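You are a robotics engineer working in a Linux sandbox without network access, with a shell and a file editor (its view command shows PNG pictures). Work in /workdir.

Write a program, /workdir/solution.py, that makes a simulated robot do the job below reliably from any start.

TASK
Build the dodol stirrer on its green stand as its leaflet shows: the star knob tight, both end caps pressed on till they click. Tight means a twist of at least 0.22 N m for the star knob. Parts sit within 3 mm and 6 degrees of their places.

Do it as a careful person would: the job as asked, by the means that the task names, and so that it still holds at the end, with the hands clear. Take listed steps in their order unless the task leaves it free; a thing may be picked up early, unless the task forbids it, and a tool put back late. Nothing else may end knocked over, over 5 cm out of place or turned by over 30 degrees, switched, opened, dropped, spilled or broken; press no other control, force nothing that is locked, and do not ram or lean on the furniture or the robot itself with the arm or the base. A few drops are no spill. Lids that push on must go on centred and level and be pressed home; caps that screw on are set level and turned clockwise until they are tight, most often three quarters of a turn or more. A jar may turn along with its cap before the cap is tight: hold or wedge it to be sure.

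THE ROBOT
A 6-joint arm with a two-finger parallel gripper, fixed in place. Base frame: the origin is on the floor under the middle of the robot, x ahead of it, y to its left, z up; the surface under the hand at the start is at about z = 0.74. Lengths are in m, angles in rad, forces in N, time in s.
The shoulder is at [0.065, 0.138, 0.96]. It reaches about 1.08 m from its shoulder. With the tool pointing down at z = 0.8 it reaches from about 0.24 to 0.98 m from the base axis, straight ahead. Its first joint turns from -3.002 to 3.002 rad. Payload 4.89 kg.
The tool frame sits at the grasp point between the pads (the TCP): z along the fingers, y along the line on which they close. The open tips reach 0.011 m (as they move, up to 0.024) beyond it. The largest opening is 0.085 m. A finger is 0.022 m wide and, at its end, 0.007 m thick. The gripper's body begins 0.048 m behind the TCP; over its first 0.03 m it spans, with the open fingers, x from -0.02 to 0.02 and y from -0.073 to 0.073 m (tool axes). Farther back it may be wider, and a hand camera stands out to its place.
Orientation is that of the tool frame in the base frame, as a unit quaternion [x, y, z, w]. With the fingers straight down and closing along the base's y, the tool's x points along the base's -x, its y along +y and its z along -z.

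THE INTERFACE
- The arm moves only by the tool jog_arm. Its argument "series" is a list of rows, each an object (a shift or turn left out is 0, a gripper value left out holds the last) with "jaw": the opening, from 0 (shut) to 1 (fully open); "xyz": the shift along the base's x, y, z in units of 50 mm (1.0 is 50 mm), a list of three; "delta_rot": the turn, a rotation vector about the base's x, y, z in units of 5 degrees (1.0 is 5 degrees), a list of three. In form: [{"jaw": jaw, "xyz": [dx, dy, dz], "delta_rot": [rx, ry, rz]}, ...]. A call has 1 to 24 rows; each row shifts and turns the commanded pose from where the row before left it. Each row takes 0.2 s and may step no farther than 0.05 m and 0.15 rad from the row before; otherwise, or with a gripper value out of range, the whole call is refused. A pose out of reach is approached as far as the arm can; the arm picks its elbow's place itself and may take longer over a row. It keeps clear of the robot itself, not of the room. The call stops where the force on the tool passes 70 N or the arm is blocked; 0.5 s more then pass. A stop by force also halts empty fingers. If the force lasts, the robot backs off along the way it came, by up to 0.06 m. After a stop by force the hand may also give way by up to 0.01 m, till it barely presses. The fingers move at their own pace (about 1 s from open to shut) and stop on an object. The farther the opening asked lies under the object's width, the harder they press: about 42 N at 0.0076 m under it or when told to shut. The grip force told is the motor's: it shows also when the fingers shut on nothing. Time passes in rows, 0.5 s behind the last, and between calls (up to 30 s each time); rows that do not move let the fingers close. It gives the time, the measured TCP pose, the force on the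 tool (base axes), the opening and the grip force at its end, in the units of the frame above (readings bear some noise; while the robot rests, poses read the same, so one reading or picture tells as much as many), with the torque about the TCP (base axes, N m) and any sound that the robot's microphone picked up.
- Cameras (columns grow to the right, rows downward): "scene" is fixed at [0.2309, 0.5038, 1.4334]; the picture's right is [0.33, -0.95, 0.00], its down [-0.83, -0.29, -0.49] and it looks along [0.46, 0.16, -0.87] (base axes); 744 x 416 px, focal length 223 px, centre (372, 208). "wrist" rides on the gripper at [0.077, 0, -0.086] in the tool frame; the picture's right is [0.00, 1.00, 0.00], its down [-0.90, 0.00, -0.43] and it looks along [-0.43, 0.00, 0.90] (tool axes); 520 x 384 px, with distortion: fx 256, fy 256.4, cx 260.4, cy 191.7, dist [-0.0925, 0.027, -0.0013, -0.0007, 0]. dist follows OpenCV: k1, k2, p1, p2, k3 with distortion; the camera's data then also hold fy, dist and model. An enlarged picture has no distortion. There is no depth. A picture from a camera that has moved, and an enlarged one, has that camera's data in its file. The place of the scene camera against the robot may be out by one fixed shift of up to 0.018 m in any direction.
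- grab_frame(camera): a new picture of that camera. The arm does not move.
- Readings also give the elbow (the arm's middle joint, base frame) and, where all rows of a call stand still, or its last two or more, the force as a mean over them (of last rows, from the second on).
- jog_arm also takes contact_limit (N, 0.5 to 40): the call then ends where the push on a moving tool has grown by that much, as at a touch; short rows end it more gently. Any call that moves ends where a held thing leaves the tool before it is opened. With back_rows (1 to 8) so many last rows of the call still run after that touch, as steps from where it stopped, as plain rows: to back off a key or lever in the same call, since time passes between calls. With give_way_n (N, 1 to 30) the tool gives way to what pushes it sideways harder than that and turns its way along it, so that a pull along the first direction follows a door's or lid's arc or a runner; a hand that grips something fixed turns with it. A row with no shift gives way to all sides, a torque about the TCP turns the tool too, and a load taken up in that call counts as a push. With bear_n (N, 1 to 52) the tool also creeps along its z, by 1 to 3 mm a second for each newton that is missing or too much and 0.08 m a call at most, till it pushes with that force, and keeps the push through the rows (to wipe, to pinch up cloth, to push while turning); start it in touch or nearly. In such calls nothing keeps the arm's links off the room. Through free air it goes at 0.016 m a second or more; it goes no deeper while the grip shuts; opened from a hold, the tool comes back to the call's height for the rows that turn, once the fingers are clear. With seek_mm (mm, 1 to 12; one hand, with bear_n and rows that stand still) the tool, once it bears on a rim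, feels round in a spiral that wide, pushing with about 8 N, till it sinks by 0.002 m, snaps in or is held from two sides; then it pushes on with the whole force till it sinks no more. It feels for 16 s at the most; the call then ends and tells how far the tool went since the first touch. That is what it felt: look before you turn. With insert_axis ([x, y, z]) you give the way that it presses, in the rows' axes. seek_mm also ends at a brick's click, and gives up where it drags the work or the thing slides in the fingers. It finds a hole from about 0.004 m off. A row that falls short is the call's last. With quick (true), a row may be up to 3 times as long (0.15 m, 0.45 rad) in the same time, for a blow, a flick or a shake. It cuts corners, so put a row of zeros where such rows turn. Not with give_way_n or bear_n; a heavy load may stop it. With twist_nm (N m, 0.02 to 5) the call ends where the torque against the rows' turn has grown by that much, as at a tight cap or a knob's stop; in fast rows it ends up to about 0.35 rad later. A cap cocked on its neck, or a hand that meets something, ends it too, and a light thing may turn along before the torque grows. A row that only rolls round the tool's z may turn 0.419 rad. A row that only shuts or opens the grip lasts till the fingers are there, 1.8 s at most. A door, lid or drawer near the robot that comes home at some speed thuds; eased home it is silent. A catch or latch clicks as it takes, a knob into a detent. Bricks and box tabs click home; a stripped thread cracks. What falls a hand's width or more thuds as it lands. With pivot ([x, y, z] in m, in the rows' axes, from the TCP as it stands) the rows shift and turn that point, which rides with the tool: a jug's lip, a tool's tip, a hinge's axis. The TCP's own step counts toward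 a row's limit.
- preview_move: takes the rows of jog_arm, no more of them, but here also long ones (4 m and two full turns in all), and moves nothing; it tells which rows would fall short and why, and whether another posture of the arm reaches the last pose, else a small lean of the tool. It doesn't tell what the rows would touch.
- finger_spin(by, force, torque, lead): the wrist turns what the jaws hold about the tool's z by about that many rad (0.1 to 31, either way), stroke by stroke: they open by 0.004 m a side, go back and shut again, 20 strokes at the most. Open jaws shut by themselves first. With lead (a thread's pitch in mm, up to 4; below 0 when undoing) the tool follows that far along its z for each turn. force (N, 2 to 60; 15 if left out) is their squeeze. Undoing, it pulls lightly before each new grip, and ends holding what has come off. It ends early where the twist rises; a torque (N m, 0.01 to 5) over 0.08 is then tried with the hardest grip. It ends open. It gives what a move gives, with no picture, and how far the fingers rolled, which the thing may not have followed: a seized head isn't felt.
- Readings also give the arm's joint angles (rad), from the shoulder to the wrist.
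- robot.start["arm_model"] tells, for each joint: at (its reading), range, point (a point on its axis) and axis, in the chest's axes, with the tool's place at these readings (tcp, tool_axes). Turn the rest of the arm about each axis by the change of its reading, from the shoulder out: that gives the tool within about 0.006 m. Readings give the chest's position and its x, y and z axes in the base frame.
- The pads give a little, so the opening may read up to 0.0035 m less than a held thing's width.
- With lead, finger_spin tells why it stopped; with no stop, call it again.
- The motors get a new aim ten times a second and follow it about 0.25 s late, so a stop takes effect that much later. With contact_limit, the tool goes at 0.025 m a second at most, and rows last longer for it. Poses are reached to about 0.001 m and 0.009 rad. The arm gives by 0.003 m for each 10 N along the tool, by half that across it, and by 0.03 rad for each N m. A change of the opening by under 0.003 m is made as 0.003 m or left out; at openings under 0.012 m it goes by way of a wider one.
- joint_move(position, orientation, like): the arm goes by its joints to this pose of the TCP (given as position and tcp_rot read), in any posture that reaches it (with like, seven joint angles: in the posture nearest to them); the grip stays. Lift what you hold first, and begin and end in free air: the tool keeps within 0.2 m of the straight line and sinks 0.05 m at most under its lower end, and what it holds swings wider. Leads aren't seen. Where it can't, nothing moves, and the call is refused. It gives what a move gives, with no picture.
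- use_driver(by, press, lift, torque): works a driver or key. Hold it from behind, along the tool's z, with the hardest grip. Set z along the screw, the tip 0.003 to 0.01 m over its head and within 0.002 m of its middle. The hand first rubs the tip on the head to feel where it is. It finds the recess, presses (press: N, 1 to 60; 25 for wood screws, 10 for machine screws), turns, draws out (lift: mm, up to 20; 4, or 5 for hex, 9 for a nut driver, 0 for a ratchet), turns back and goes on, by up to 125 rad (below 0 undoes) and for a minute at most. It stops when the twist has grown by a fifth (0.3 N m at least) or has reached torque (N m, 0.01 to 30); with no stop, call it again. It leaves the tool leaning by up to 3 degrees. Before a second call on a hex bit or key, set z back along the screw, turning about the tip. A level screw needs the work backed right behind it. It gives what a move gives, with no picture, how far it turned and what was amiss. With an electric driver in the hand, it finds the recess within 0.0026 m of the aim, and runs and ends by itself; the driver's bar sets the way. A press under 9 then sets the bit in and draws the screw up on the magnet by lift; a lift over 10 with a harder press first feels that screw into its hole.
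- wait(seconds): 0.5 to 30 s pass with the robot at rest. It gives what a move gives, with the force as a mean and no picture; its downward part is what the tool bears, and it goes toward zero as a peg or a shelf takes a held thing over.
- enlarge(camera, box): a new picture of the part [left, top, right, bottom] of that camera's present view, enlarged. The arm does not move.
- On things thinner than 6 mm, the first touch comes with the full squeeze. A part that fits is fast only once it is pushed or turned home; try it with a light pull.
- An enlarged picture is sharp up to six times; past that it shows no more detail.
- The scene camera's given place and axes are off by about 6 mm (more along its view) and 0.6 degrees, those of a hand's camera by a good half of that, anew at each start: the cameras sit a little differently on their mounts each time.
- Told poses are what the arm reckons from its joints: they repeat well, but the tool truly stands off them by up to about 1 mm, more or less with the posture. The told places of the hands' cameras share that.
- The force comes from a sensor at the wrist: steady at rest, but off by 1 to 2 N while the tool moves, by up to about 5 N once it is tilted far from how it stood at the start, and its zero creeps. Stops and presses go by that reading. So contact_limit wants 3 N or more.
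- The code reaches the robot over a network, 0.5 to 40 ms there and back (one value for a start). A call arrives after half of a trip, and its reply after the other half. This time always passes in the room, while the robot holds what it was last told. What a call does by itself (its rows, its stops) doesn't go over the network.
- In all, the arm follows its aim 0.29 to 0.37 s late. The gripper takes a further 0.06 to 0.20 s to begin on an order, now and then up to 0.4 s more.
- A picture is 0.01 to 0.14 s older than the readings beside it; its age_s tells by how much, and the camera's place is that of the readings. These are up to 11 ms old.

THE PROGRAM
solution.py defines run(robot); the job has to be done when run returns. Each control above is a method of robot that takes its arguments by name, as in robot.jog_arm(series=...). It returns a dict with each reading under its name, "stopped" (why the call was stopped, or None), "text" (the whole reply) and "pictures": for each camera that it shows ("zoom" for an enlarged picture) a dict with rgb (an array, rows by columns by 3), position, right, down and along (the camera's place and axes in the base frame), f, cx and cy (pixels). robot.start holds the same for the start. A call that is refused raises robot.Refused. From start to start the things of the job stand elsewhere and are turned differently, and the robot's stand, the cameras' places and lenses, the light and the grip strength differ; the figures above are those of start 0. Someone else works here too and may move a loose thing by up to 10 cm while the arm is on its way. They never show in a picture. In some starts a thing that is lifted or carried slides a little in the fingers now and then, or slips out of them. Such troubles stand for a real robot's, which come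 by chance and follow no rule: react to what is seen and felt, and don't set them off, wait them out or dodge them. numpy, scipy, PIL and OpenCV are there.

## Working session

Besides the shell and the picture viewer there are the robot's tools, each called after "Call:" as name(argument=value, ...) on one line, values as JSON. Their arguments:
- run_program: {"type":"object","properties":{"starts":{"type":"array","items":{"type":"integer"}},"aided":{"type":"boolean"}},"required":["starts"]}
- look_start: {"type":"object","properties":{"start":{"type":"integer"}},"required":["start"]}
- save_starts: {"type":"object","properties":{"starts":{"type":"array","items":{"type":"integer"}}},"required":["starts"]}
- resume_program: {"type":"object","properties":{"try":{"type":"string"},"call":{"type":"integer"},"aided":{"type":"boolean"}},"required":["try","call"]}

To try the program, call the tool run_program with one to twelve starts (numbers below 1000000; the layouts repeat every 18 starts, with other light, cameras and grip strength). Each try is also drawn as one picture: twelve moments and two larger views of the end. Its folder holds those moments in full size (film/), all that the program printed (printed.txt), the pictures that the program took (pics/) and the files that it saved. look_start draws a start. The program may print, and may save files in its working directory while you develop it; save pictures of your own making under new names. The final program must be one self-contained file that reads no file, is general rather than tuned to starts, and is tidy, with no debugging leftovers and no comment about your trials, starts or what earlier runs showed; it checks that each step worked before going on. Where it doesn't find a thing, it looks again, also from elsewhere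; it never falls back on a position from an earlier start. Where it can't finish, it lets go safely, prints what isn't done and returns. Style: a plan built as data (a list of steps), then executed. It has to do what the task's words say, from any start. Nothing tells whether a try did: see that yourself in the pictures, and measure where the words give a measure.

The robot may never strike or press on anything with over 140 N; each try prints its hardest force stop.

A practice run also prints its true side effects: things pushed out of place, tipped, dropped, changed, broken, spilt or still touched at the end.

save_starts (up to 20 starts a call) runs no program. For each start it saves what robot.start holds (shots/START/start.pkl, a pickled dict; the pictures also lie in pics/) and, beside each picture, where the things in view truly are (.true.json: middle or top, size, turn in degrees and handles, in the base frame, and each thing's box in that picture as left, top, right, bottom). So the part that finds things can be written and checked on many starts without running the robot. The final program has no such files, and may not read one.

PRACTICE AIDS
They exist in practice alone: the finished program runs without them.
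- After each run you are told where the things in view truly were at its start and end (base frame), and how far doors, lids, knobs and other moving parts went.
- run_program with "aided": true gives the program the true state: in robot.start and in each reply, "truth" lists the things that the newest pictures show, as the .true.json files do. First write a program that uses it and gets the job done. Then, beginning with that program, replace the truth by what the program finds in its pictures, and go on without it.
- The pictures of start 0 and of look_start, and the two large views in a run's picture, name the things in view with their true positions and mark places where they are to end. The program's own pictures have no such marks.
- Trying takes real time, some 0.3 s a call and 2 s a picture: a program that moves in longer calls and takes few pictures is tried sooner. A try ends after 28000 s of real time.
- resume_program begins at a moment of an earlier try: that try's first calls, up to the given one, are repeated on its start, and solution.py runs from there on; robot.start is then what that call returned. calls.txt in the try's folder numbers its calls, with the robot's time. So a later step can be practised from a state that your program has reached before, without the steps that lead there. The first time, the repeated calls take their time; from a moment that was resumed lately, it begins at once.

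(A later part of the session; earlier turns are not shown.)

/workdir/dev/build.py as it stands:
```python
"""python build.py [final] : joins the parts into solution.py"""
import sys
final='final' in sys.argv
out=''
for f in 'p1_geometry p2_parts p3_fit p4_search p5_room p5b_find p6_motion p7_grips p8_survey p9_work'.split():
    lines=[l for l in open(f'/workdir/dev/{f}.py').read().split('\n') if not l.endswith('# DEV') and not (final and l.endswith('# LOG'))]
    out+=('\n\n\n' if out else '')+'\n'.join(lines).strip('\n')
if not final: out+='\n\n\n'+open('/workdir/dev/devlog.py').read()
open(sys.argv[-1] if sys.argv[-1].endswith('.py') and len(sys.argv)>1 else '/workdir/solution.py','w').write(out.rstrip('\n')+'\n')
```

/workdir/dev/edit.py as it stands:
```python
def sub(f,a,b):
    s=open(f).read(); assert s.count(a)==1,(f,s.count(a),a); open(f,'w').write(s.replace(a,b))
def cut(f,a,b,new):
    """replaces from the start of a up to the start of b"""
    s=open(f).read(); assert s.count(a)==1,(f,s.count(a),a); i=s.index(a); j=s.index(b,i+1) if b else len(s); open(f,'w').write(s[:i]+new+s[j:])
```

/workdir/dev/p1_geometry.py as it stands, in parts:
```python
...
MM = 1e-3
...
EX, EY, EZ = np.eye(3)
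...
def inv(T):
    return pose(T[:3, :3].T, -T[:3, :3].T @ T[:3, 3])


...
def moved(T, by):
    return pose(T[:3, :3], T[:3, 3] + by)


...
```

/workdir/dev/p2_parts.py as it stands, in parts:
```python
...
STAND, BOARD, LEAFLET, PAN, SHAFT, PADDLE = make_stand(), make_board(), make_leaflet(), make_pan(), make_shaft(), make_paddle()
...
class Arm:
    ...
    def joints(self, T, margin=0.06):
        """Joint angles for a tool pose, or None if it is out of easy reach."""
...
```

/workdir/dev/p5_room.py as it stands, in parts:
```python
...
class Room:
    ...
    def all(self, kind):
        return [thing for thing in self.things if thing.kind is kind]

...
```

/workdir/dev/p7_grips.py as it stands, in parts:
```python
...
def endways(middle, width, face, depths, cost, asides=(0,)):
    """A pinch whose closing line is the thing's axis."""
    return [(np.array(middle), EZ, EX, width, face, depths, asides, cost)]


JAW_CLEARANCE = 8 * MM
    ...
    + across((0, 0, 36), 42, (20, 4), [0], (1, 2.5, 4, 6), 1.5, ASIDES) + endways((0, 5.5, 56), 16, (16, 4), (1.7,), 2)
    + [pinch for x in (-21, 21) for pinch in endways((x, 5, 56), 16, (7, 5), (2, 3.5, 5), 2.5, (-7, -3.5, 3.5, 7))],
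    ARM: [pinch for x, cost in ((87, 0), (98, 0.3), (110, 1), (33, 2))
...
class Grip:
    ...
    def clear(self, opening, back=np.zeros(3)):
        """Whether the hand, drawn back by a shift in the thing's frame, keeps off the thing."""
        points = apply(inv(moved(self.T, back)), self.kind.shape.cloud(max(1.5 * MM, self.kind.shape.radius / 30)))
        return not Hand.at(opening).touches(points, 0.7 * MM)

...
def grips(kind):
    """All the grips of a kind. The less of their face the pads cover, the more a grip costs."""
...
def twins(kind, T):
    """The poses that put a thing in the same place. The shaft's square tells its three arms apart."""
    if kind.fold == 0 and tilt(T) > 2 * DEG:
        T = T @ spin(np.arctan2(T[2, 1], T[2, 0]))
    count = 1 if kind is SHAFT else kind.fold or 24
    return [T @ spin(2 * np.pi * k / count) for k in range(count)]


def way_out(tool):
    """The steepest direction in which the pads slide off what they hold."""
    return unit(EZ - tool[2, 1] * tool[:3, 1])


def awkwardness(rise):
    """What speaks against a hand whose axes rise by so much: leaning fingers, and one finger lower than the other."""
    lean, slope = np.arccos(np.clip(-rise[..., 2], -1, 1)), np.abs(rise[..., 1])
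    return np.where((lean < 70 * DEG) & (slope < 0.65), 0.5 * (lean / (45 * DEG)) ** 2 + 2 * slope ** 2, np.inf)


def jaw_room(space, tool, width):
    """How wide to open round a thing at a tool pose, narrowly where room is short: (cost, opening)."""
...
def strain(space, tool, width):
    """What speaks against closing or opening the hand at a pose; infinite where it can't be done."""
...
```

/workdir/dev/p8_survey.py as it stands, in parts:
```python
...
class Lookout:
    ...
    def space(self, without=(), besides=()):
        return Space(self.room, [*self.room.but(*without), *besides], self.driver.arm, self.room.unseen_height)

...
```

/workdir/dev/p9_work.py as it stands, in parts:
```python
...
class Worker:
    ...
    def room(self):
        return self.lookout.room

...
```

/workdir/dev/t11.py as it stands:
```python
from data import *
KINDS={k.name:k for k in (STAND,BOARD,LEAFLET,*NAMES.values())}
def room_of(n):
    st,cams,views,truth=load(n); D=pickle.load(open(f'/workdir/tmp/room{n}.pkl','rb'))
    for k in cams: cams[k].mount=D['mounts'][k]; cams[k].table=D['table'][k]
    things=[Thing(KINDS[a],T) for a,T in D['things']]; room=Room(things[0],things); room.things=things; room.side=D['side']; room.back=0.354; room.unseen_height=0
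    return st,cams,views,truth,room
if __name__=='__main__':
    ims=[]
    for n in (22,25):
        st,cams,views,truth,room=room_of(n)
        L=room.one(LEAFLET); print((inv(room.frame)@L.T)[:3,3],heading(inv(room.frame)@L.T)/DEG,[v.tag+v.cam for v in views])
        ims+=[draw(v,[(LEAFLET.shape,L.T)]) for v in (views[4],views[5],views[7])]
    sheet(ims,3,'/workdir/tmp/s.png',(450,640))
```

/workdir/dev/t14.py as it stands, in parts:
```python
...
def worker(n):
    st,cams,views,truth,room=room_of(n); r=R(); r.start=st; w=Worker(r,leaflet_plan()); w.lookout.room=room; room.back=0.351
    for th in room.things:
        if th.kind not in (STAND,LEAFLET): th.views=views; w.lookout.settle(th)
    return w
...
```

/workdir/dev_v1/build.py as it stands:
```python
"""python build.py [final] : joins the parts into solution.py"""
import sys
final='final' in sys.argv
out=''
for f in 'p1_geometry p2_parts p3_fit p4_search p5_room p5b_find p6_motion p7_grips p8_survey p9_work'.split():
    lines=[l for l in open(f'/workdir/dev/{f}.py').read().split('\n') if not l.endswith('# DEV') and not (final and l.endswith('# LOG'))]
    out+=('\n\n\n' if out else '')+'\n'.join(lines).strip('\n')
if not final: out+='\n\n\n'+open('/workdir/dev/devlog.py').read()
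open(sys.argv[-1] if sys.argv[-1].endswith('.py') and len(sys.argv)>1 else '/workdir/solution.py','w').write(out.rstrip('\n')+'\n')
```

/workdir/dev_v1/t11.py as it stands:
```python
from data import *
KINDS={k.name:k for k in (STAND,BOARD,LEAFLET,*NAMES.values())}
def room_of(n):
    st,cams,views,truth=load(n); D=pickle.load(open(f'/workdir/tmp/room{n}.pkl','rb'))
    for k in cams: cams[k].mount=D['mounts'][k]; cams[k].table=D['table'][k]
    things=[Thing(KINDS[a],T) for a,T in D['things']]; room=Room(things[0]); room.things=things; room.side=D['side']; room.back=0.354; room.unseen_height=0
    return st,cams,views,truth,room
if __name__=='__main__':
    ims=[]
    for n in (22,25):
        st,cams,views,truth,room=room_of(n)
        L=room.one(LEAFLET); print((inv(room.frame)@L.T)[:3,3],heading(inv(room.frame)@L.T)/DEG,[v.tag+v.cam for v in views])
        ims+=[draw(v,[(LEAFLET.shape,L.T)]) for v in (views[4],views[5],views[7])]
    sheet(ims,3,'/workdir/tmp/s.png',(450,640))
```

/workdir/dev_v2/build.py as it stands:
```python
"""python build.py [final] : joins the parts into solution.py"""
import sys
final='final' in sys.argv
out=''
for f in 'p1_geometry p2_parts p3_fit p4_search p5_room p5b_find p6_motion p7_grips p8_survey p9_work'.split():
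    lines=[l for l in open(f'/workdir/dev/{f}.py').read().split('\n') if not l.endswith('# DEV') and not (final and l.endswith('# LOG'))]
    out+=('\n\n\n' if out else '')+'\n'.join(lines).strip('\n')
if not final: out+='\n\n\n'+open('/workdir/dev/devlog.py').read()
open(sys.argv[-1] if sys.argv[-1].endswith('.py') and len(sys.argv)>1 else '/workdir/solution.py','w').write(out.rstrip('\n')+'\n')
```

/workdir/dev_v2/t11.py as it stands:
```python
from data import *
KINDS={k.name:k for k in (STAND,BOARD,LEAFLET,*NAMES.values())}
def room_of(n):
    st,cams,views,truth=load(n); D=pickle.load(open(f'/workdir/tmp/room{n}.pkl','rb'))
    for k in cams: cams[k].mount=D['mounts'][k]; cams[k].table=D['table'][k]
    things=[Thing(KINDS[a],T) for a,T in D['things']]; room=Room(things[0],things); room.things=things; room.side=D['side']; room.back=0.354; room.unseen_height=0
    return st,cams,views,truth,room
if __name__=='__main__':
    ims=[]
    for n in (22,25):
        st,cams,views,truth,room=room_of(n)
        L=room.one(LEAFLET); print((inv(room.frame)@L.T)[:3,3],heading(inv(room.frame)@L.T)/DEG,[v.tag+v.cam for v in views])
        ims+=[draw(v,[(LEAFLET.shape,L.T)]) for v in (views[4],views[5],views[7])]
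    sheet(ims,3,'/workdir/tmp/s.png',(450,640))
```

```bash
cd /workdir/dev; cat > t16.py <<'E'
"""why no grip?"""
from t14 import *
from collections import Counter
def why(w,th,without=()):
    sp=w.lookout.space([th,*without]); T=th.T; F=inv(w.room.frame)@T
    print('axes',F[:3,:3].T.round(2).tolist(),(F[:3,3]*1000).round(), 'reach',np.linalg.norm((th.middle-sp.arm.base)[:2]).round(3))
    c=Counter()
    for g in grips(th.kind):
        for tw in twins(th.kind,T):
            tool=tw@g.T
            if awkwardness(tool[2,:3])==np.inf: continue
            lo,hi=sp.arm.joints(tool),sp.arm.joints(moved(tool,0.09*EZ))
            r='reach' if lo is None else 'reachhi' if hi is None else 'hand' if jaw_room(sp,tool,g.width)[0]==np.inf else 'arm' if strain(sp,tool,g.width)==np.inf else 'fit' if not g.fits else 'back' if not all(g.clear(g.width+JAW_CLEARANCE,way*MM*tw[:3,:3].T@way_out(tool)) for way in (10,30)) else 'ok'
            c[round(g.width*1000),r]+=1
    print(sorted(c.items()))
if __name__=='__main__':
  for n,p in ((19,(0.248,0.171)),(34,(0.341,0.182)),(34,(0.132,0.108))):
    w=worker(n); th=min(w.room.all(PADDLE),key=lambda t:np.linalg.norm((inv(w.room.frame)@t.T)[:2,3]-p)); why(w,th,w.room.all(SHAFT))
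E
python t16.py
```

```text
axes [[0.06, 0.97, -0.24], [-0.1, 0.25, 0.96], [0.99, -0.03, 0.11]] [248. 171.   8.] reach 0.858
[((16, 'fit'), 132), ((16, 'hand'), 840), ((16, 'reach'), 905), ((16, 'reachhi'), 23), ((42, 'reach'), 724), ((50, 'reach'), 760)]
axes [[-0.51, -0.86, -0.0], [0.1, -0.06, 0.99], [-0.86, 0.51, 0.11]] [341. 182.   2.] reach 0.99
[((16, 'fit'), 68), ((16, 'hand'), 618), ((16, 'reach'), 1182), ((16, 'reachhi'), 32), ((42, 'hand'), 6), ((42, 'reach'), 718), ((50, 'reach'), 760)]
axes [[0.04, 0.95, -0.31], [-0.11, 0.31, 0.94], [0.99, 0.0, 0.12]] [132. 108.   9.] reach 0.898
[((16, 'fit'), 37), ((16, 'hand'), 643), ((16, 'reach'), 1118), ((16, 'reachhi'), 2), ((42, 'reach'), 724), ((50, 'reach'), 760)]
```

```bash
cd /workdir/dev; python - <<'E'
from edit import *
f='p7_grips.py'
sub(f,"endways((x, 5, 56), 16, (7, 5), (2, 3.5, 5), 2.5, (-7, -3.5, 3.5, 7))","endways((x, 5.5, 56), 16, (7, 5), (0.9, 1.4), 2.5, (-5, 0, 5))")
E
python t16.py;  (python t14.py 19  > ../tmp/a.txt 2>&1 & python t14.py 34 > ../tmp/b.txt 2>&1; wait); cat ../tmp/a.txt ../tmp/b.txt | sed 's/| gem.*| stb 0.2(39,0) //' | cut -c1-400
```

```text
axes [[0.06, 0.97, -0.24], [-0.1, 0.25, 0.96], [0.99, -0.03, 0.11]] [248. 171.   8.] reach 0.858
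[((16, 'fit'), 68), ((16, 'hand'), 422), ((16, 'ok'), 14), ((16, 'reach'), 472), ((16, 'reachhi'), 12), ((42, 'reach'), 724), ((50, 'reach'), 760)]
axes [[-0.51, -0.86, -0.0], [0.1, -0.06, 0.99], [-0.86, 0.51, 0.11]] [341. 182.   2.] reach 0.99
[((16, 'fit'), 16), ((16, 'hand'), 312), ((16, 'ok'), 28), ((16, 'reach'), 616), ((16, 'reachhi'), 16), ((42, 'hand'), 6), ((42, 'reach'), 718), ((50, 'reach'), 760)]
axes [[0.04, 0.95, -0.31], [-0.11, 0.31, 0.94], [0.99, 0.0, 0.12]] [132. 108.   9.] reach 0.898
[((16, 'fit'), 5), ((16, 'hand'), 329), ((16, 'ok'), 18), ((16, 'reach'), 582), ((16, 'reachhi'), 2), ((42, 'reach'), 724), ((50, 'reach'), 760)]
pan 0.3(10,0) 3
pat 0.9(12,7) 4
~pae 6.3(50,67) 5
pae 0.6(16,0) 5
~pae 6.2(50,45) 5
pae 0.6(16,0) 5
~pae 11.2(16,90) 6
~pae 7.2(50,59) 6
pae 0.6(16,0) 6
gem 0.6(44,0) 6
stb 0.2(39,0) 7
brh 0.5(31,0) 7
lar 0.8(26,0) 7
smr 0.6(24,0) 7
crk 3.3(20,0) 8
yep 1.4(18,15) 8
blp 1.9(18,22) 9
1 pan 0.3(10,0) | pat 0.9(12,7) | ~pae 6.3(50,67) | pae 0.6(16,0) | ~pae 6.2(50,45) | pae 0.6(16,0) | ~pae 11.2(16,90) | ~pae 7.2(50,59) | pae 0.6(16,0) | brh 0.5(31,0) | lar 0.8(26,0) | smr 0.6(24,0) | crk 3.3(20,0) | yep 1.4(18,15) | blp 1.9(18,22) 9 s
~stb 0.2(39,0) 3
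~yep 1.4(18,15) 4
~pae 6.9(42,89) 5
pan 0.4(10,7) 6
pat 1.0(12,0) 7
~pae 5.3(50,59) 8
pae 0.7(16,0) 8
~pae 11.5(16,90) 9
~pae 7.6(50,59) 9
pae 0.9(16,0) 9
~pae 11.5(16,90) 10
~pae 7.4(50,59) 11
pae 0.6(16,0) 11
gem 0.7(44,0) 11
stb 0.2(39,0) 11
brh 0.6(31,0) 11
lar 0.9(26,0) 11
smr 1.3(24,22) 12
crk 2.7(26,0) 12
yep 0.9(18,0) 12
blp 1.9(18,22) 13
16 ~stb 0.2(39,0) | ~yep 1.4(18,15) | ~pae 6.9(42,89) | pan 0.4(10,7) | pat 1.0(12,0) | ~pae 5.3(50,59) | pae 0.7(16,0) | ~pae 11.5(16,90) | ~pae 7.6(50,59) | pae 0.9(16,0) | ~pae 11.5(16,90) | ~pae 7.4(50,59) | pae 0.6(16,0) | brh 0.6(31,0) | lar 0.9(26,0) | smr 1.3(24,22) | crk 2.7(26,0) | yep 0.9(18,0) | blp 1.9(18,22) 13 s
```

```bash
cd /workdir/dev; python build.py; wc -l p*.py ../solution.py; cat p9_work.py
```

```text
   223 p1_geometry.py
   274 p2_parts.py
   176 p3_fit.py
   248 p4_search.py
   142 p5_room.py
   160 p5b_find.py
   243 p6_motion.py
   243 p7_grips.py
   238 p8_survey.py
   558 p9_work.py
  2622 ../solution.py
  5127 total
from p8_survey import *  # DEV


# ---------------------------------------------------------------- the plan

@dataclasses.dataclass
class Step:
    """One part to fit. Lengths are in mm, angles in degrees from the line that leads from the ring to the post."""
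    kind: Kind
    parent: Kind            # what it goes on
    seat: tuple             # its origin in the parent's frame
    entry: float            # how far above its seat it first meets something
    heading: float = 0.0
    follows: tuple = None   # (kind, ratio): it has to turn that much with another part
    rests: float = 0.0      # how far above its seat it comes to rest before it is made fast
    finish: str = None      # what makes it fast
    thing: Thing = None
    done: bool = False


def leaflet_plan():
    return [
        Step(PAN, STAND, (0, 0, 10), 13),
        Step(SHAFT, PAN, (0, 0, 5), 30),
        *(Step(PADDLE, SHAFT, tuple(SLOT_X * bearing(a * DEG) + 2 * EZ), 49, a, (SHAFT, 1)) for a in (0, 120, -120)),
        Step(ARM, STAND, (0, 0, 105), 27),
        Step(KNOB, STAND, (STUD_X, 0, 118.6), 14.5, rests=8, finish='tighten'),
        Step(BUSH, ARM, (0, 0, 0.5), 57),
        Step(LARGE, SHAFT, (0, 0, 115), 33, 0, (SHAFT, 1)),
        Step(SMALL, ARM, (AXLE_X, 0, 25), 69, 15, (LARGE, -28 / 12)),
        Step(CRANK, SMALL, (0, 0, 44), 24, -75, (SMALL, 1)),
        Step(YELLOW, SHAFT, (0, 0, 137), 11, rests=1.3, finish='click'),
        Step(BLUE, ARM, (AXLE_X, 0, 83), 11, rests=1.3, finish='click'),
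    ]


# ---------------------------------------------------------------- doing the work

KNOB_TORQUE, KNOB_PITCH = 0.32, 1.25
# How far a pose may be off in turn about and shift along three axes: the tool's for a held thing, else the base's.
AS_TAKEN = np.array([0.006, 0.01, 0.006, 0.002, 0.0005, 0.0002])
SLIDING = np.array([0.01, 0.08, 0.02, 0.003, 0.0005, 0.003])
ON_SEAT = np.array([1e-6, 1e-6, 0.04, 0.001, 0.001, 1e-6])
BOLTED = np.array([1e-6, 1e-6, 0.001, 0.001, 0.001, 1e-6])
SEATED = np.array([0.015, 0.015, 0.06, 0.0005, 0.0005, 0.003])


class Worker:
    def __init__(self, robot, plan):
        self.driver = Driver(robot)
        self.lookout = Lookout(self.driver)
        self.plan = plan
        self.held = self.grip = self.width = None
        self.free_force = np.zeros(3)

    @property
    def room(self):
        return self.lookout.room

    # ---- where things go

    def step_of(self, kind):
        return next(step for step in self.plan if step.kind is kind)

    def parent_of(self, step):
        return self.room.stand if step.parent is STAND else self.step_of(step.parent).thing

    def seat(self, step):
        """The pose that a step's part is to have, given the parts that are in place."""
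        zero = heading(self.room.frame)
        parent = self.room.stand.T if step.parent is STAND else self.pose_of(self.step_of(step.parent))
        turn = step.heading * DEG
        if step.follows:
            leader = self.step_of(step.follows[0])
            turn += step.follows[1] * wrap(heading(self.pose_of(leader)) - zero - leader.heading * DEG)
        return spin(zero + turn, apply(parent, np.array(step.seat) * MM))

    def pose_of(self, step):
        return step.thing.T if step.thing else self.seat(step)

    def to_come(self):
        """The parts that are still to be fitted, as they will stand."""
        return [Thing(step.kind, self.seat(step)) for step in self.plan if not step.thing]

    def stages(self, thing, space):
        """Makers of the places at which a thing may be put down on its way: upright, then lying."""
        kind, room = thing.kind, self.room
        spots = functools.cache(lambda: free_spots(self.lookout.space([thing], self.to_come()), room, kind.shape.radius, 2))

        def upright():
            if kind is not PADDLE:
                return resting_places(kind, space, spots(), False)
            return [Place(kind, T, space, 0.05 * drop, drop * MM, entry=49 * MM) for T in room.holders() for drop in (0, 8)
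                    if space.ground(apply(T, np.outer([-0.015, 0, 0.015], EX))).max() < TABLE_Z + 12 * MM]

        return [upright] if kind in (PAN, LARGE, ARM) else [upright, lambda: resting_places(kind, space, spots(), True)]

    def next_hop(self, thing, step, toll, without=()):
        """How to take a thing towards its seat, or with no step to anywhere out of the way: (cost, number of the grip, place)."""
        space = self.lookout.space([thing, *without])
        start, stages = Place(thing.kind, thing.T, space), self.stages(thing, space)
        if step is None:
            return way_to(start, stages[0](), stages[1:], toll)
        goal = Place(step.kind, self.seat(step), space, 0, step.rests * MM, 500 if step.kind is KNOB else 2, step.entry * MM)
        goal.step = step
        return way_to(start, [goal], stages, toll)

    def in_the_way(self):
        """The loose things that lie where the stirrer will stand, or so near that they could hardly be taken later."""
        pan = self.to_come()[:1]
        footprint, found = Space(self.room, pan), []
        for thing in [thing for thing in self.room.things if thing.loose and thing.kind is not PAN]:
            points = apply(thing.T, thing.kind.shape.cloud()) * [1, 1, 0] + (TABLE_Z + 12 * MM) * EZ
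            if np.linalg.norm(points - self.room.frame[:3, 3], axis=1).min() < 0.2:
                now = ease(thing, self.lookout.space([thing]))
                if footprint.gap(points) < 7 or ease(thing, self.lookout.space([thing], pan)) > now + 2:
                    found.append((now, thing))
        return [thing for _, thing in sorted(found, key=lambda entry: entry[0])]

    # ---- taking and carrying

    def load(self):
        return None if self.held is None else apply(self.grip, self.held.kind.shape.cloud(max(4 * MM, self.held.kind.shape.radius / 14)))

    def above(self, tool, space, least, opening):
        """The first pose over a tool pose at which the hand and its load are well clear of everything."""
        best = -np.inf, moved(tool, least * EZ)
        for rise in least + np.arange(0, 0.2, 0.02):
            T = moved(tool, rise * EZ)
            q = self.driver.arm.joints(T, 0.0)
            if q is not None:
                gap = min(space.hand_gap(T, opening, 12), space.arm_gap(q), 12 if self.held is None else space.gap(apply(T, self.load()), 12))
                best = max(best, (gap, T), key=lambda option: option[0])
                if gap >= 12:
                    break
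        return best[1]

    def go_over(self, tool, least, opening=None):
        space = self.lookout.space([self.held])
        T = self.above(tool, space, least, self.driver.width if opening is None else opening)
        if not self.driver.travel(T, space, self.load(), opening):
            raise Trouble('no free way')

    def withdraw(self):
        """Raises the hand till it, and what it holds, is in free air."""
        tool = self.driver.tool
        T = self.above(tool, self.lookout.space([self.held]), 0.06, self.driver.width)
        start = moved(tool, 20 * MM * (EZ if self.held else way_out(tool)))
        T = moved(T, (start[:3, 3] - tool[:3, 3]) * [1, 1, 0])
        stopped = self.driver.follow(self.driver.line(tool, start, 7 * MM) + self.driver.line(start, T, 20 * MM))
        if stopped:
            raise Trouble(stopped)

    def pick(self, thing, choose):
        """Takes a thing with the grip that `choose` gives; returns the place that the grip was chosen for."""
        driver, kind = self.driver, thing.kind
        for _ in range(3):
            planned = thing.T
            cost, number, place = choose()
            if number is None:
                raise Blocked(thing)
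            grip = grips(kind)[number]
            twin = inv(planned) @ Place(kind, planned, place.space).hold(number)[1]
            note('pick', kind.name, cost, 'w', grip.width / MM, 'slant', grip.slant / DEG, 'to', place.T, place.step is not None)  # LOG
            tool = planned @ twin @ grip.T
            self.go_over(tool, 0.08, jaw_room(place.space, tool, grip.width)[1])
            self.lookout.observe(thing)
            tool = nearest_twin(kind, thing.T, planned) @ twin @ grip.T
            if apart(kind, thing.T, planned) < 2.5 * MM and strain(place.space, tool, grip.width) < np.inf:
                break
        else:
            raise Trouble(f'no steady view of the {kind.name}')
        top = apply(thing.T, kind.shape.corners)[:, 2].max() if kind not in (PAN, ARM, CRANK) else 0
        rise = max(top - apply(tool, Hand.at(grip.width).extremes)[:, 2].min() + 8 * MM, 30 * MM)
        driver.straight(moved(tool, rise * way_out(tool)), 25 * MM)
        self.lookout.observe(thing)
        if apart(kind, thing.T, planned) > 5 * MM:
            raise Trouble(f'the {kind.name} has moved')
        thing.T = nearest_twin(kind, thing.T, planned) @ twin
        tool = thing.T @ grip.T
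        driver.straight(moved(tool, rise * way_out(tool)))
        stopped = driver.straight(tool, 5 * MM, contact_limit=8)
        short = (driver.tool[:3, 3] - tool[:3, 3]) @ way_out(tool)
        note('down', bool(stopped), (driver.tool[:3, 3] - tool[:3, 3]) / MM)  # LOG
        if stopped:
            driver.straight(moved(driver.tool, (1.2 * MM if short < 3 * MM else rise) * way_out(tool)))
            if short >= 3 * MM:
                raise Fumbled(thing, 'the fingers met something')
        driver.set_jaws(0.0)
        note('shut', driver.width / MM, driver.reply['grip_force'], reading=True)  # LOG
        if not -(7.5 if kind is KNOB else 4.5) * MM < driver.width - grip.width < 2.5 * MM:
            self.let_go(grip.width, place.space)
            raise Fumbled(thing, 'the grip was bad')
        self.held, self.width = thing, driver.width
        self.grip = moved(inv(grip.T), (inv(driver.tool) @ tool)[:3, 3] * [1, 0, 1])
        thing.fitted, thing.level, thing.views, thing.mishaps = False, False, [], 0
        self.withdraw()
        return place

    def let_go(self, width, space):
        self.driver.set_jaws(jaw_room(space, moved(self.driver.tool, 2 * MM * EZ), width)[1])
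        self.held = None
        self.withdraw()

    def check_hold(self, also=()):
        """Looks at the held thing, and at more points, and finds how it sits in the fingers now. Gives the picture."""
        driver, thing = self.driver, self.held
        kind = thing.kind
        if driver.width < self.width - 5 * MM:
            raise Slipped(f'the {kind.name} slipped out of the fingers')
        view = self.lookout.glance([*apply(driver.tool @ self.grip, kind.shape.corners), *also], 6 * MM)
        tool, expected = view.tool, view.tool @ self.grip
        others = self.room.faces_near(apply(expected, kind.shape.middle), kind.shape.radius, [thing])
        T, support = refine(kind, expected, [view], [1.5, 1, 0.6, 0.45], AS_TAKEN, others, frame=tool)
        guesses = [moved(turned(expected, turn * DEG * tool[:3, 1], tool[:3, 3]), -slide * MM * way_out(tool))
                   for turn in (0, 7, -7, 15, -15) for slide in (0, 4, 8)]
        guesses += [guess @ spin(turn * DEG) for guess in guesses[:3] for turn in (5, -5) if kind in (PAN, SHAFT, SMALL)]
        slid, better = best_fit(kind, guesses, [view], [3, 2, 1.2, 0.7, 0.45], SLIDING, others, tool)
        note('hold', kind.name, support, motion(tool, expected, T), 'or', better, motion(tool, expected, slid), driver.width / MM, view=view, show=[(kind, T), (kind, slid)], truth=(kind, T))  # LOG
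        thing.T = slid if better > support + 0.1 else T
        self.grip = inv(tool) @ thing.T
        if max(support, better) < 0.25:
            raise Trouble(f'the {kind.name} does not sit right in the fingers')
        return view

    # ---- putting down and fitting

    def put(self, place):
        """Brings the held thing to a place and lets it go there."""
        thing, step = self.held, place.step
        self.check_hold()
        lifted = lambda T: moved(T, (place.drop + MM) * EZ) @ inv(self.grip)
        twin = inv(place.T) @ min(twins(thing.kind, place.T), key=lambda T: strain(place.space, lifted(T), self.width))
        parent = self.parent_of(step) if step else self.room.one(BOARD) if place.entry else self.room.stand
        from_parent = inv(parent.T) @ place.T
        goal = lambda: (self.seat(step) if step else parent.T @ from_parent) @ twin
        self.go_over(goal() @ inv(self.grip), place.entry + 0.035)
        if place.entry:
            self.insert(goal, place, parent)
        else:
            self.line_up(goal, place, None)
            if self.lower(goal(), place.drop) > place.drop + 5 * MM:
                raise Trouble(f'something is in the way of the {thing.kind.name}')
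        if step and thing.kind is KNOB:
            self.start_thread(goal())
        if step and thing.kind in (LARGE, SMALL, CRANK):
            self.turn_home(step)
        self.driver.relax(self.free_force)
        thing.T = moved(goal() @ inv(twin), (place.drop if step else 0) * EZ)
        self.let_go(self.width, place.space)
        if step:
            self.verify(step, thing)
        else:
            self.lookout.observe(thing)

    def insert(self, goal, place, parent):
        """Lowers the held thing into its opening. Where it misses or jams, it is lifted and lined up anew."""
        inside = place.entry - 4 * MM
        for attempt in range(4):
            if attempt:
                self.driver.relax(self.free_force)
                self.carry(moved(goal(), (place.entry + 0.02) * EZ), 6 * MM)
            self.line_up(goal, place, parent)
            height = self.lower(goal(), place.drop)
            if height > inside and attempt:
                height = self.seek(goal())
            if height < inside:
                height = self.work_in(goal(), place.drop, height)
            if height < (place.drop + 2 * MM if attempt < 2 else inside):
                return
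        raise Trouble(f'the {self.held.kind.name} does not go into its place')

    def carry(self, T, step, **options):
        """Moves the held thing straight to a pose."""
        return self.driver.straight(T @ inv(self.grip), step, **options)

    def line_up(self, goal, place, parent):
        """Brings the held thing just over its goal, looking at it and at what it goes on along the way."""
        for rise in (0.02, 0.004):
            mouth = apply(goal(), self.held.kind.shape.corners * [1, 1, 0]) + place.entry * EZ
            view = self.check_hold([*mouth, *(mouth - 0.02 * EZ)] if parent else ())
            if parent:
                self.locate(parent, view)
            over = moved(goal(), (max(place.entry, place.drop) + rise) * EZ)
            if rise > 0.01:
                self.carry(over, 10 * MM)
                self.free_force = self.driver.feel()
            else:
                self.carry(over, 10 * MM, contact_limit=10)

    def locate(self, thing, view):
        """Fits the place and heading of a thing that stands at a known height to a picture."""
        others = self.room.faces_round(thing)
        T, support = refine(thing.kind, thing.T, [view], [1.5, 1, 0.6, 0.45], BOLTED if thing.kind in (STAND, ARM) else ON_SEAT, others)
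        if thing.kind in (SHAFT, SMALL):
            guesses = [thing.T @ spin(turn * DEG) for turn in (0, 3, -3, 6, -6, 10, -10, 14, -14)]
            spun, better = best_fit(thing.kind, guesses, [view], [2, 1.2, 0.7, 0.45], ON_SEAT, others)
            T, support = (spun, better) if better > support + 0.08 else (T, support)
        note('parent', thing.kind.name, support, motion(thing.T, thing.T, T), view=view, show=[(thing.kind, T)] + ([(self.held.kind, self.held.T)] if self.held else []), truth=(thing.kind, T))  # LOG
        if support > 0.3:
            thing.T = T

    def height_over(self, T):
        return (self.driver.tool @ self.grip)[2, 3] - T[2, 3]

    def lower(self, T, drop):
        """Lowers the held thing till it stands on something; gives its height over a pose."""
        stopped = self.carry(moved(T, (drop - 1.5 * MM) * EZ), 3 * MM, contact_limit=7)
        note('lower', bool(stopped), ((self.driver.tool @ self.grip)[:3, 3] - T[:3, 3]) / MM, reading=True)  # LOG
        return self.height_over(T)

    def seek(self, T):
        """Feels for the opening that the held thing has missed."""
        self.driver.follow([self.driver.tool] * 2, bear_n=12, seek_mm=3, insert_axis=[0, 0, -1])
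        note('seek', self.driver.reply['stopped'], ((self.driver.tool @ self.grip)[:3, 3] - T[:3, 3]) / MM, reading=True)  # LOG
        return self.height_over(T)

    def work_in(self, T, drop, height):
        """Bears on the held thing, twisting and rocking it a little, till it is down."""
        driver, kind = self.driver, self.held.kind
        phases = np.linspace(0, 2 * np.pi, 21)[1:]
        for push, twist, rock in ((6, 3, 0), (8, 8, 0.6), (8, 4, 1.2), (18, 8, 0.6)):
            if height < drop + 1.8 * MM:
                break
            twist = min(twist, 1.5) if kind in (PADDLE, ARM) else twist
            pivot = apply(driver.tool @ self.grip, (STUD_X * MM if kind is ARM else 0, 0, 0))
            sways = np.c_[rock * np.sin(2 * phases), rock * np.sin(3 * phases), twist * np.sin(phases)] * DEG
            driver.bear([turned(driver.tool, sway, pivot) for sway in sways], push)
            height = self.height_over(T)
            note('work', push, driver.reply['stopped'], ((driver.tool @ self.grip)[:3, 3] - T[:3, 3]) / MM, reading=True)  # LOG
            driver.relax(self.free_force)
        return height

    def turn_about(self, point, angle):
        """Tool poses for a turn about an upright axis."""
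        count = int(abs(angle) / self.driver.TURN) + 1
        return [turned(self.driver.tool, angle * k / count * EZ, point) for k in range(1, count + 1)]

    def turn_home(self, step):
        """Turns a seated wheel, and with it the drive, to stand as in the leaflet."""
        seat = self.seat(step)
        error = wrap(heading(seat) - heading(self.room.frame) - step.heading * DEG)
        note('home', error / DEG)  # LOG
        if abs(error) > DEG:
            self.driver.relax(self.free_force)
            self.driver.follow(self.turn_about(seat[:3, 3], -error), twist_nm=0.4)
            for thing in self.room.all(SHAFT) + self.room.all(PADDLE) if step.kind is LARGE else ():
                thing.T = turned(thing.T, -error * EZ, seat[:3, 3])

    def start_thread(self, T):
        """Gives the held knob its first turn without letting go, and tries it with a light pull."""
        driver = self.driver
        low, high = driver.arm.limits[5] + [0.3, -0.3]
        for push in (6, 10, 14):
            driver.bear([driver.tool] * 3 + self.turn_about(T[:3, 3], driver.joints[5] - low), push)
            note('back', self.height_over(T) / MM, driver.reply['stopped'], driver.joints[5], reading=True)  # LOG
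            driver.bear(self.turn_about(T[:3, 3], driver.joints[5] - high), push)
            note('forth', self.height_over(T) / MM, driver.reply['stopped'], driver.joints[5], reading=True)  # LOG
            driver.relax(self.free_force)
            pull = (self.free_force - driver.feel(2.5 * MM * EZ))[2]
            note('pull', pull, self.height_over(T) / MM)  # LOG
            if pull > 3:
                return
        raise Trouble('the star knob does not take the thread')

    def verify(self, step, thing):
        """Looks whether a part that was let go sits in its place; only then does it count as fitted. Gives how high it sits."""
        kind, expected, others = thing.kind, thing.T, self.room.faces_round(thing)
        view = self.lookout.glance(apply(expected, kind.shape.corners))

        def fit(rises, turns):
            guesses = [moved(expected @ spin(turn * DEG), rise * MM * EZ) for rise in rises for turn in (turns if kind.fold else (0,))]
            return best_fit(kind, guesses, [view], [2.5, 1.5, 0.9, 0.55], SEATED, others)

        T, support = fit((0, 4, 9), range(0, 60, 10) if kind is KNOB else (0, 4, -4, 8, -8, 13, -13))
        if support < 0.55:
            period = 360 / (kind.fold or 1)
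            others_tried = fit((0,), wrap(np.arange(0, period, 5), period)), fit(np.arange(12, step.entry + 5, 4), (0, 8, -8))
            T, support = max((T, support + 0.05), *others_tried, key=lambda entry: entry[1])
        high, turn = T[2, 3] - expected[2, 3], wrap(heading(T) - heading(expected))
        note('verify', kind.name, support, motion(expected, expected, T), view=view, show=[(kind, T)], truth=(kind, T))  # LOG
        askew = kind in (PAN, SHAFT) and abs(turn) > 3.5 * DEG
        thing.sure = support > 0.38
        thing.fitted = thing.sure and (kind is KNOB or not (high > 2.7 * MM or tilt(T) > 4 * DEG or askew))
        step.thing = thing if thing.fitted else None
        if not thing.sure:
            raise Lost(f'the {kind.name} is not to be seen in its place')
        if thing.fitted:
            thing.T = expected @ spin(turn if kind.fold else 0)
            self.locate(thing, view)
        else:
            thing.T, thing.views = T, [view]
            self.lookout.tell_arms_apart(thing)
        return high

    # ---- making fast

    def upright_hand(self, point, opening, space):
        """The best pose with the fingers straight down and their tips at a point."""
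        poses = [pose(tool_facing(azimuth, 0), point + tip_reach(opening) * EZ) for azimuth in np.arange(0, 360, 15) * DEG]
        costs = [strain(space, T, opening) + 0.1 * angle_between(T, self.driver.tool) for T in poses]
        return poses[int(np.argmin(costs))]

    def tighten(self, step):
        """Screws the knob down till the twist is reached, and looks whether it is down."""
        driver, knob, width = self.driver, step.thing, 39 * MM
        space = self.lookout.space([knob])
        tool = self.upright_hand(apply(knob.T, 9 * MM * EZ), width, space)
        self.go_over(tool, 0.05, width + 2 * JAW_CLEARANCE)
        if driver.straight(tool, 8 * MM, contact_limit=10):
            raise Trouble('the fingers met something at the star knob')
        for _ in range(6):
            stopped = driver.call('finger_spin', by=25, force=25, torque=KNOB_TORQUE, lead=KNOB_PITCH)
            note('spin', (driver.tool[2, 3] - tool[2, 3]) / MM, stopped, reading=True)  # LOG
            if stopped:
                break
        self.let_go(width + JAW_CLEARANCE, space)
        knob.T = self.seat(step)
        if self.verify(step, knob) > 2.7 * MM or 'torque' not in (stopped or ''):
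            raise Trouble('the star knob is not tight')

    def click(self, step):
        """Presses a cap home with the shut fingertips, harder and harder till it is heard to snap."""
        driver, cap = self.driver, step.thing
        top = apply(cap.T, cap.kind.shape.corners)[:, 2].max()
        tool = self.upright_hand(np.r_[cap.T[:2, 3], top], 0.0, self.lookout.space([cap, self.parent_of(step)]))
        self.go_over(tool, 0.03, 0.0)
        driver.straight(moved(tool, 6 * MM * EZ), 15 * MM)
        free = driver.feel()
        driver.straight(moved(tool, -3 * MM * EZ), 3 * MM, contact_limit=5)
        for push in (18, 27, 36, 45, 52):
            if self.snapped():
                break
            driver.bear([driver.tool] * 6, push)
            note('press', push, (driver.tool[:3, 3] - tool[:3, 3]) / MM, driver.sounds[-1:], reading=True)  # LOG
        driver.relax(free)
        self.withdraw()
        if not self.snapped():
            self.verify(step, cap)
            raise Trouble(f'the {cap.kind.name} has not clicked')
        cap.T = self.seat(step)

    def snapped(self):
        """Whether the last thing heard of the cap in hand was that it went on."""
        return [sound for sound in self.driver.sounds if sound != 'thud'][-1:] in (['snap'], ['click'])

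    # ---- the steps

    def move(self, thing, step, depth=0):
        """Takes a thing to its seat, changing grip as often as need be; with no step, only out of the way."""
        for hops in range(5):
            try:
                place = self.pick(thing, lambda: self.next_hop(thing, step, 2 + 2 * hops))
            except Blocked:
                self.make_room(thing, step, depth)
                continue
            self.put(place)
            if step is None or step.thing:
                return
        raise Trouble(f'the {thing.kind.name} does not get to its place')

    def make_room(self, thing, step, depth):
        """Moves away a loose neighbour that keeps the hand from a thing."""
        near = [other for other in self.room.things if other.loose and other is not thing]
        near.sort(key=lambda other: np.linalg.norm(other.middle - thing.middle) - other.kind.shape.radius)
        for count in (1, 2, 3) if depth < 2 else ():
            for others in itertools.combinations(near[:4], count):
                if self.next_hop(thing, step, 2, others)[1] is not None:
                    return self.move(others[0], None, depth + 1)
        raise Trouble(f'no way to take the {thing.kind.name}')

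    def do(self, step):
        """Fits a step's part and makes it fast."""
        if not step.thing:
            for _ in range(12 if step.kind is PAN else 0):
                things = self.in_the_way()
                if not things:
                    break
                self.move(things[0], None)
            things = [thing for thing in self.room.all(step.kind) if thing.loose]
            if not things:
                raise Lost(f'the {step.kind.name} is not to be found')
            self.driver.sounds.clear()
            self.move(min(things, key=lambda thing: ease(thing, self.lookout.space([thing])) + 3 * tilt(thing.T) + thing.mishaps), step)
        if step.finish:
            getattr(self, step.finish)(step)
        step.done = True

    def persist(self, step, attempts=6):
        """Does a step. After each trouble the hand is emptied and the table looked over."""
        for attempts_left in reversed(range(attempts)):
            try:
                if attempts_left < attempts - 1:
                    self.lookout.take_stock()
                return self.do(step)
            except Trouble as trouble:
                note('TROUBLE', step.kind.name, trouble)  # LOG
                self.free_hand(step)
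                if not attempts_left:
                    raise

    def set_down(self):
        """Lowers whatever is in the fingers onto a free spot of the table, by feel."""
        driver, thing = self.driver, self.held
        space = self.lookout.space([thing])
        self.withdraw()
        for spot in free_spots(self.lookout.space([thing], self.to_come()), self.room, thing.kind.shape.radius + 0.03, 3):
            points = apply(driver.tool, np.r_[self.load(), Hand.at(self.width).extremes])
            way = spot - apply(driver.tool @ self.grip, thing.kind.shape.middle)
            tool = moved(driver.tool, np.r_[way[:2], TABLE_Z - points[:, 2].min()])
            q = driver.arm.joints(tool)
            if q is not None and space.arm_gap(q) > 4:
                self.go_over(tool, 0.06)
                break
        driver.straight(moved(driver.tool, (TABLE_Z - driver.tool[2, 3]) * EZ), 4 * MM, contact_limit=6)

    def free_hand(self, step):
        """Gets the hand empty and into free air. A part that was lost over its seat may have dropped onto it."""
        driver, thing = self.driver, self.held
        for _ in range(3):
            with contextlib.suppress(Trouble):
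                driver.feel()
                if thing and driver.width > 2 * MM:
                    self.set_down()
                break
        with contextlib.suppress(Trouble):
            if thing:
                thing.T, thing.sure, self.held = driver.tool @ self.grip, False, None
                driver.set_jaws(min(max(driver.width, self.width) + JAW_CLEARANCE, FULL_OPENING))
            self.withdraw()
            if thing and thing.kind is step.kind and np.linalg.norm((thing.T - self.seat(step))[:2, 3]) < 15 * MM:
                thing.T = moved(self.seat(step), step.rests * MM * EZ)
                self.verify(step, thing)


class Fumbled(Trouble):
    """A thing could not be taken as it seemed to lie."""

    def __init__(self, thing, why):
        super().__init__(f'{why} at the {thing.kind.name}')
        thing.sure, thing.mishaps = False, thing.mishaps + 1


class Blocked(Trouble):
    """There is no room for the hand at a thing."""


def run(robot):
    plan = leaflet_plan()
    worker = Worker(robot, plan)
    begin(worker)  # LOG
    try:
        worker.lookout.first_look()
        for step in plan:
            worker.persist(step)
    except Trouble as trouble:
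        print(f'Stopped: {trouble}. Not done:', ', '.join(step.kind.name for step in plan if not step.done))
    finish(worker)  # LOG
```

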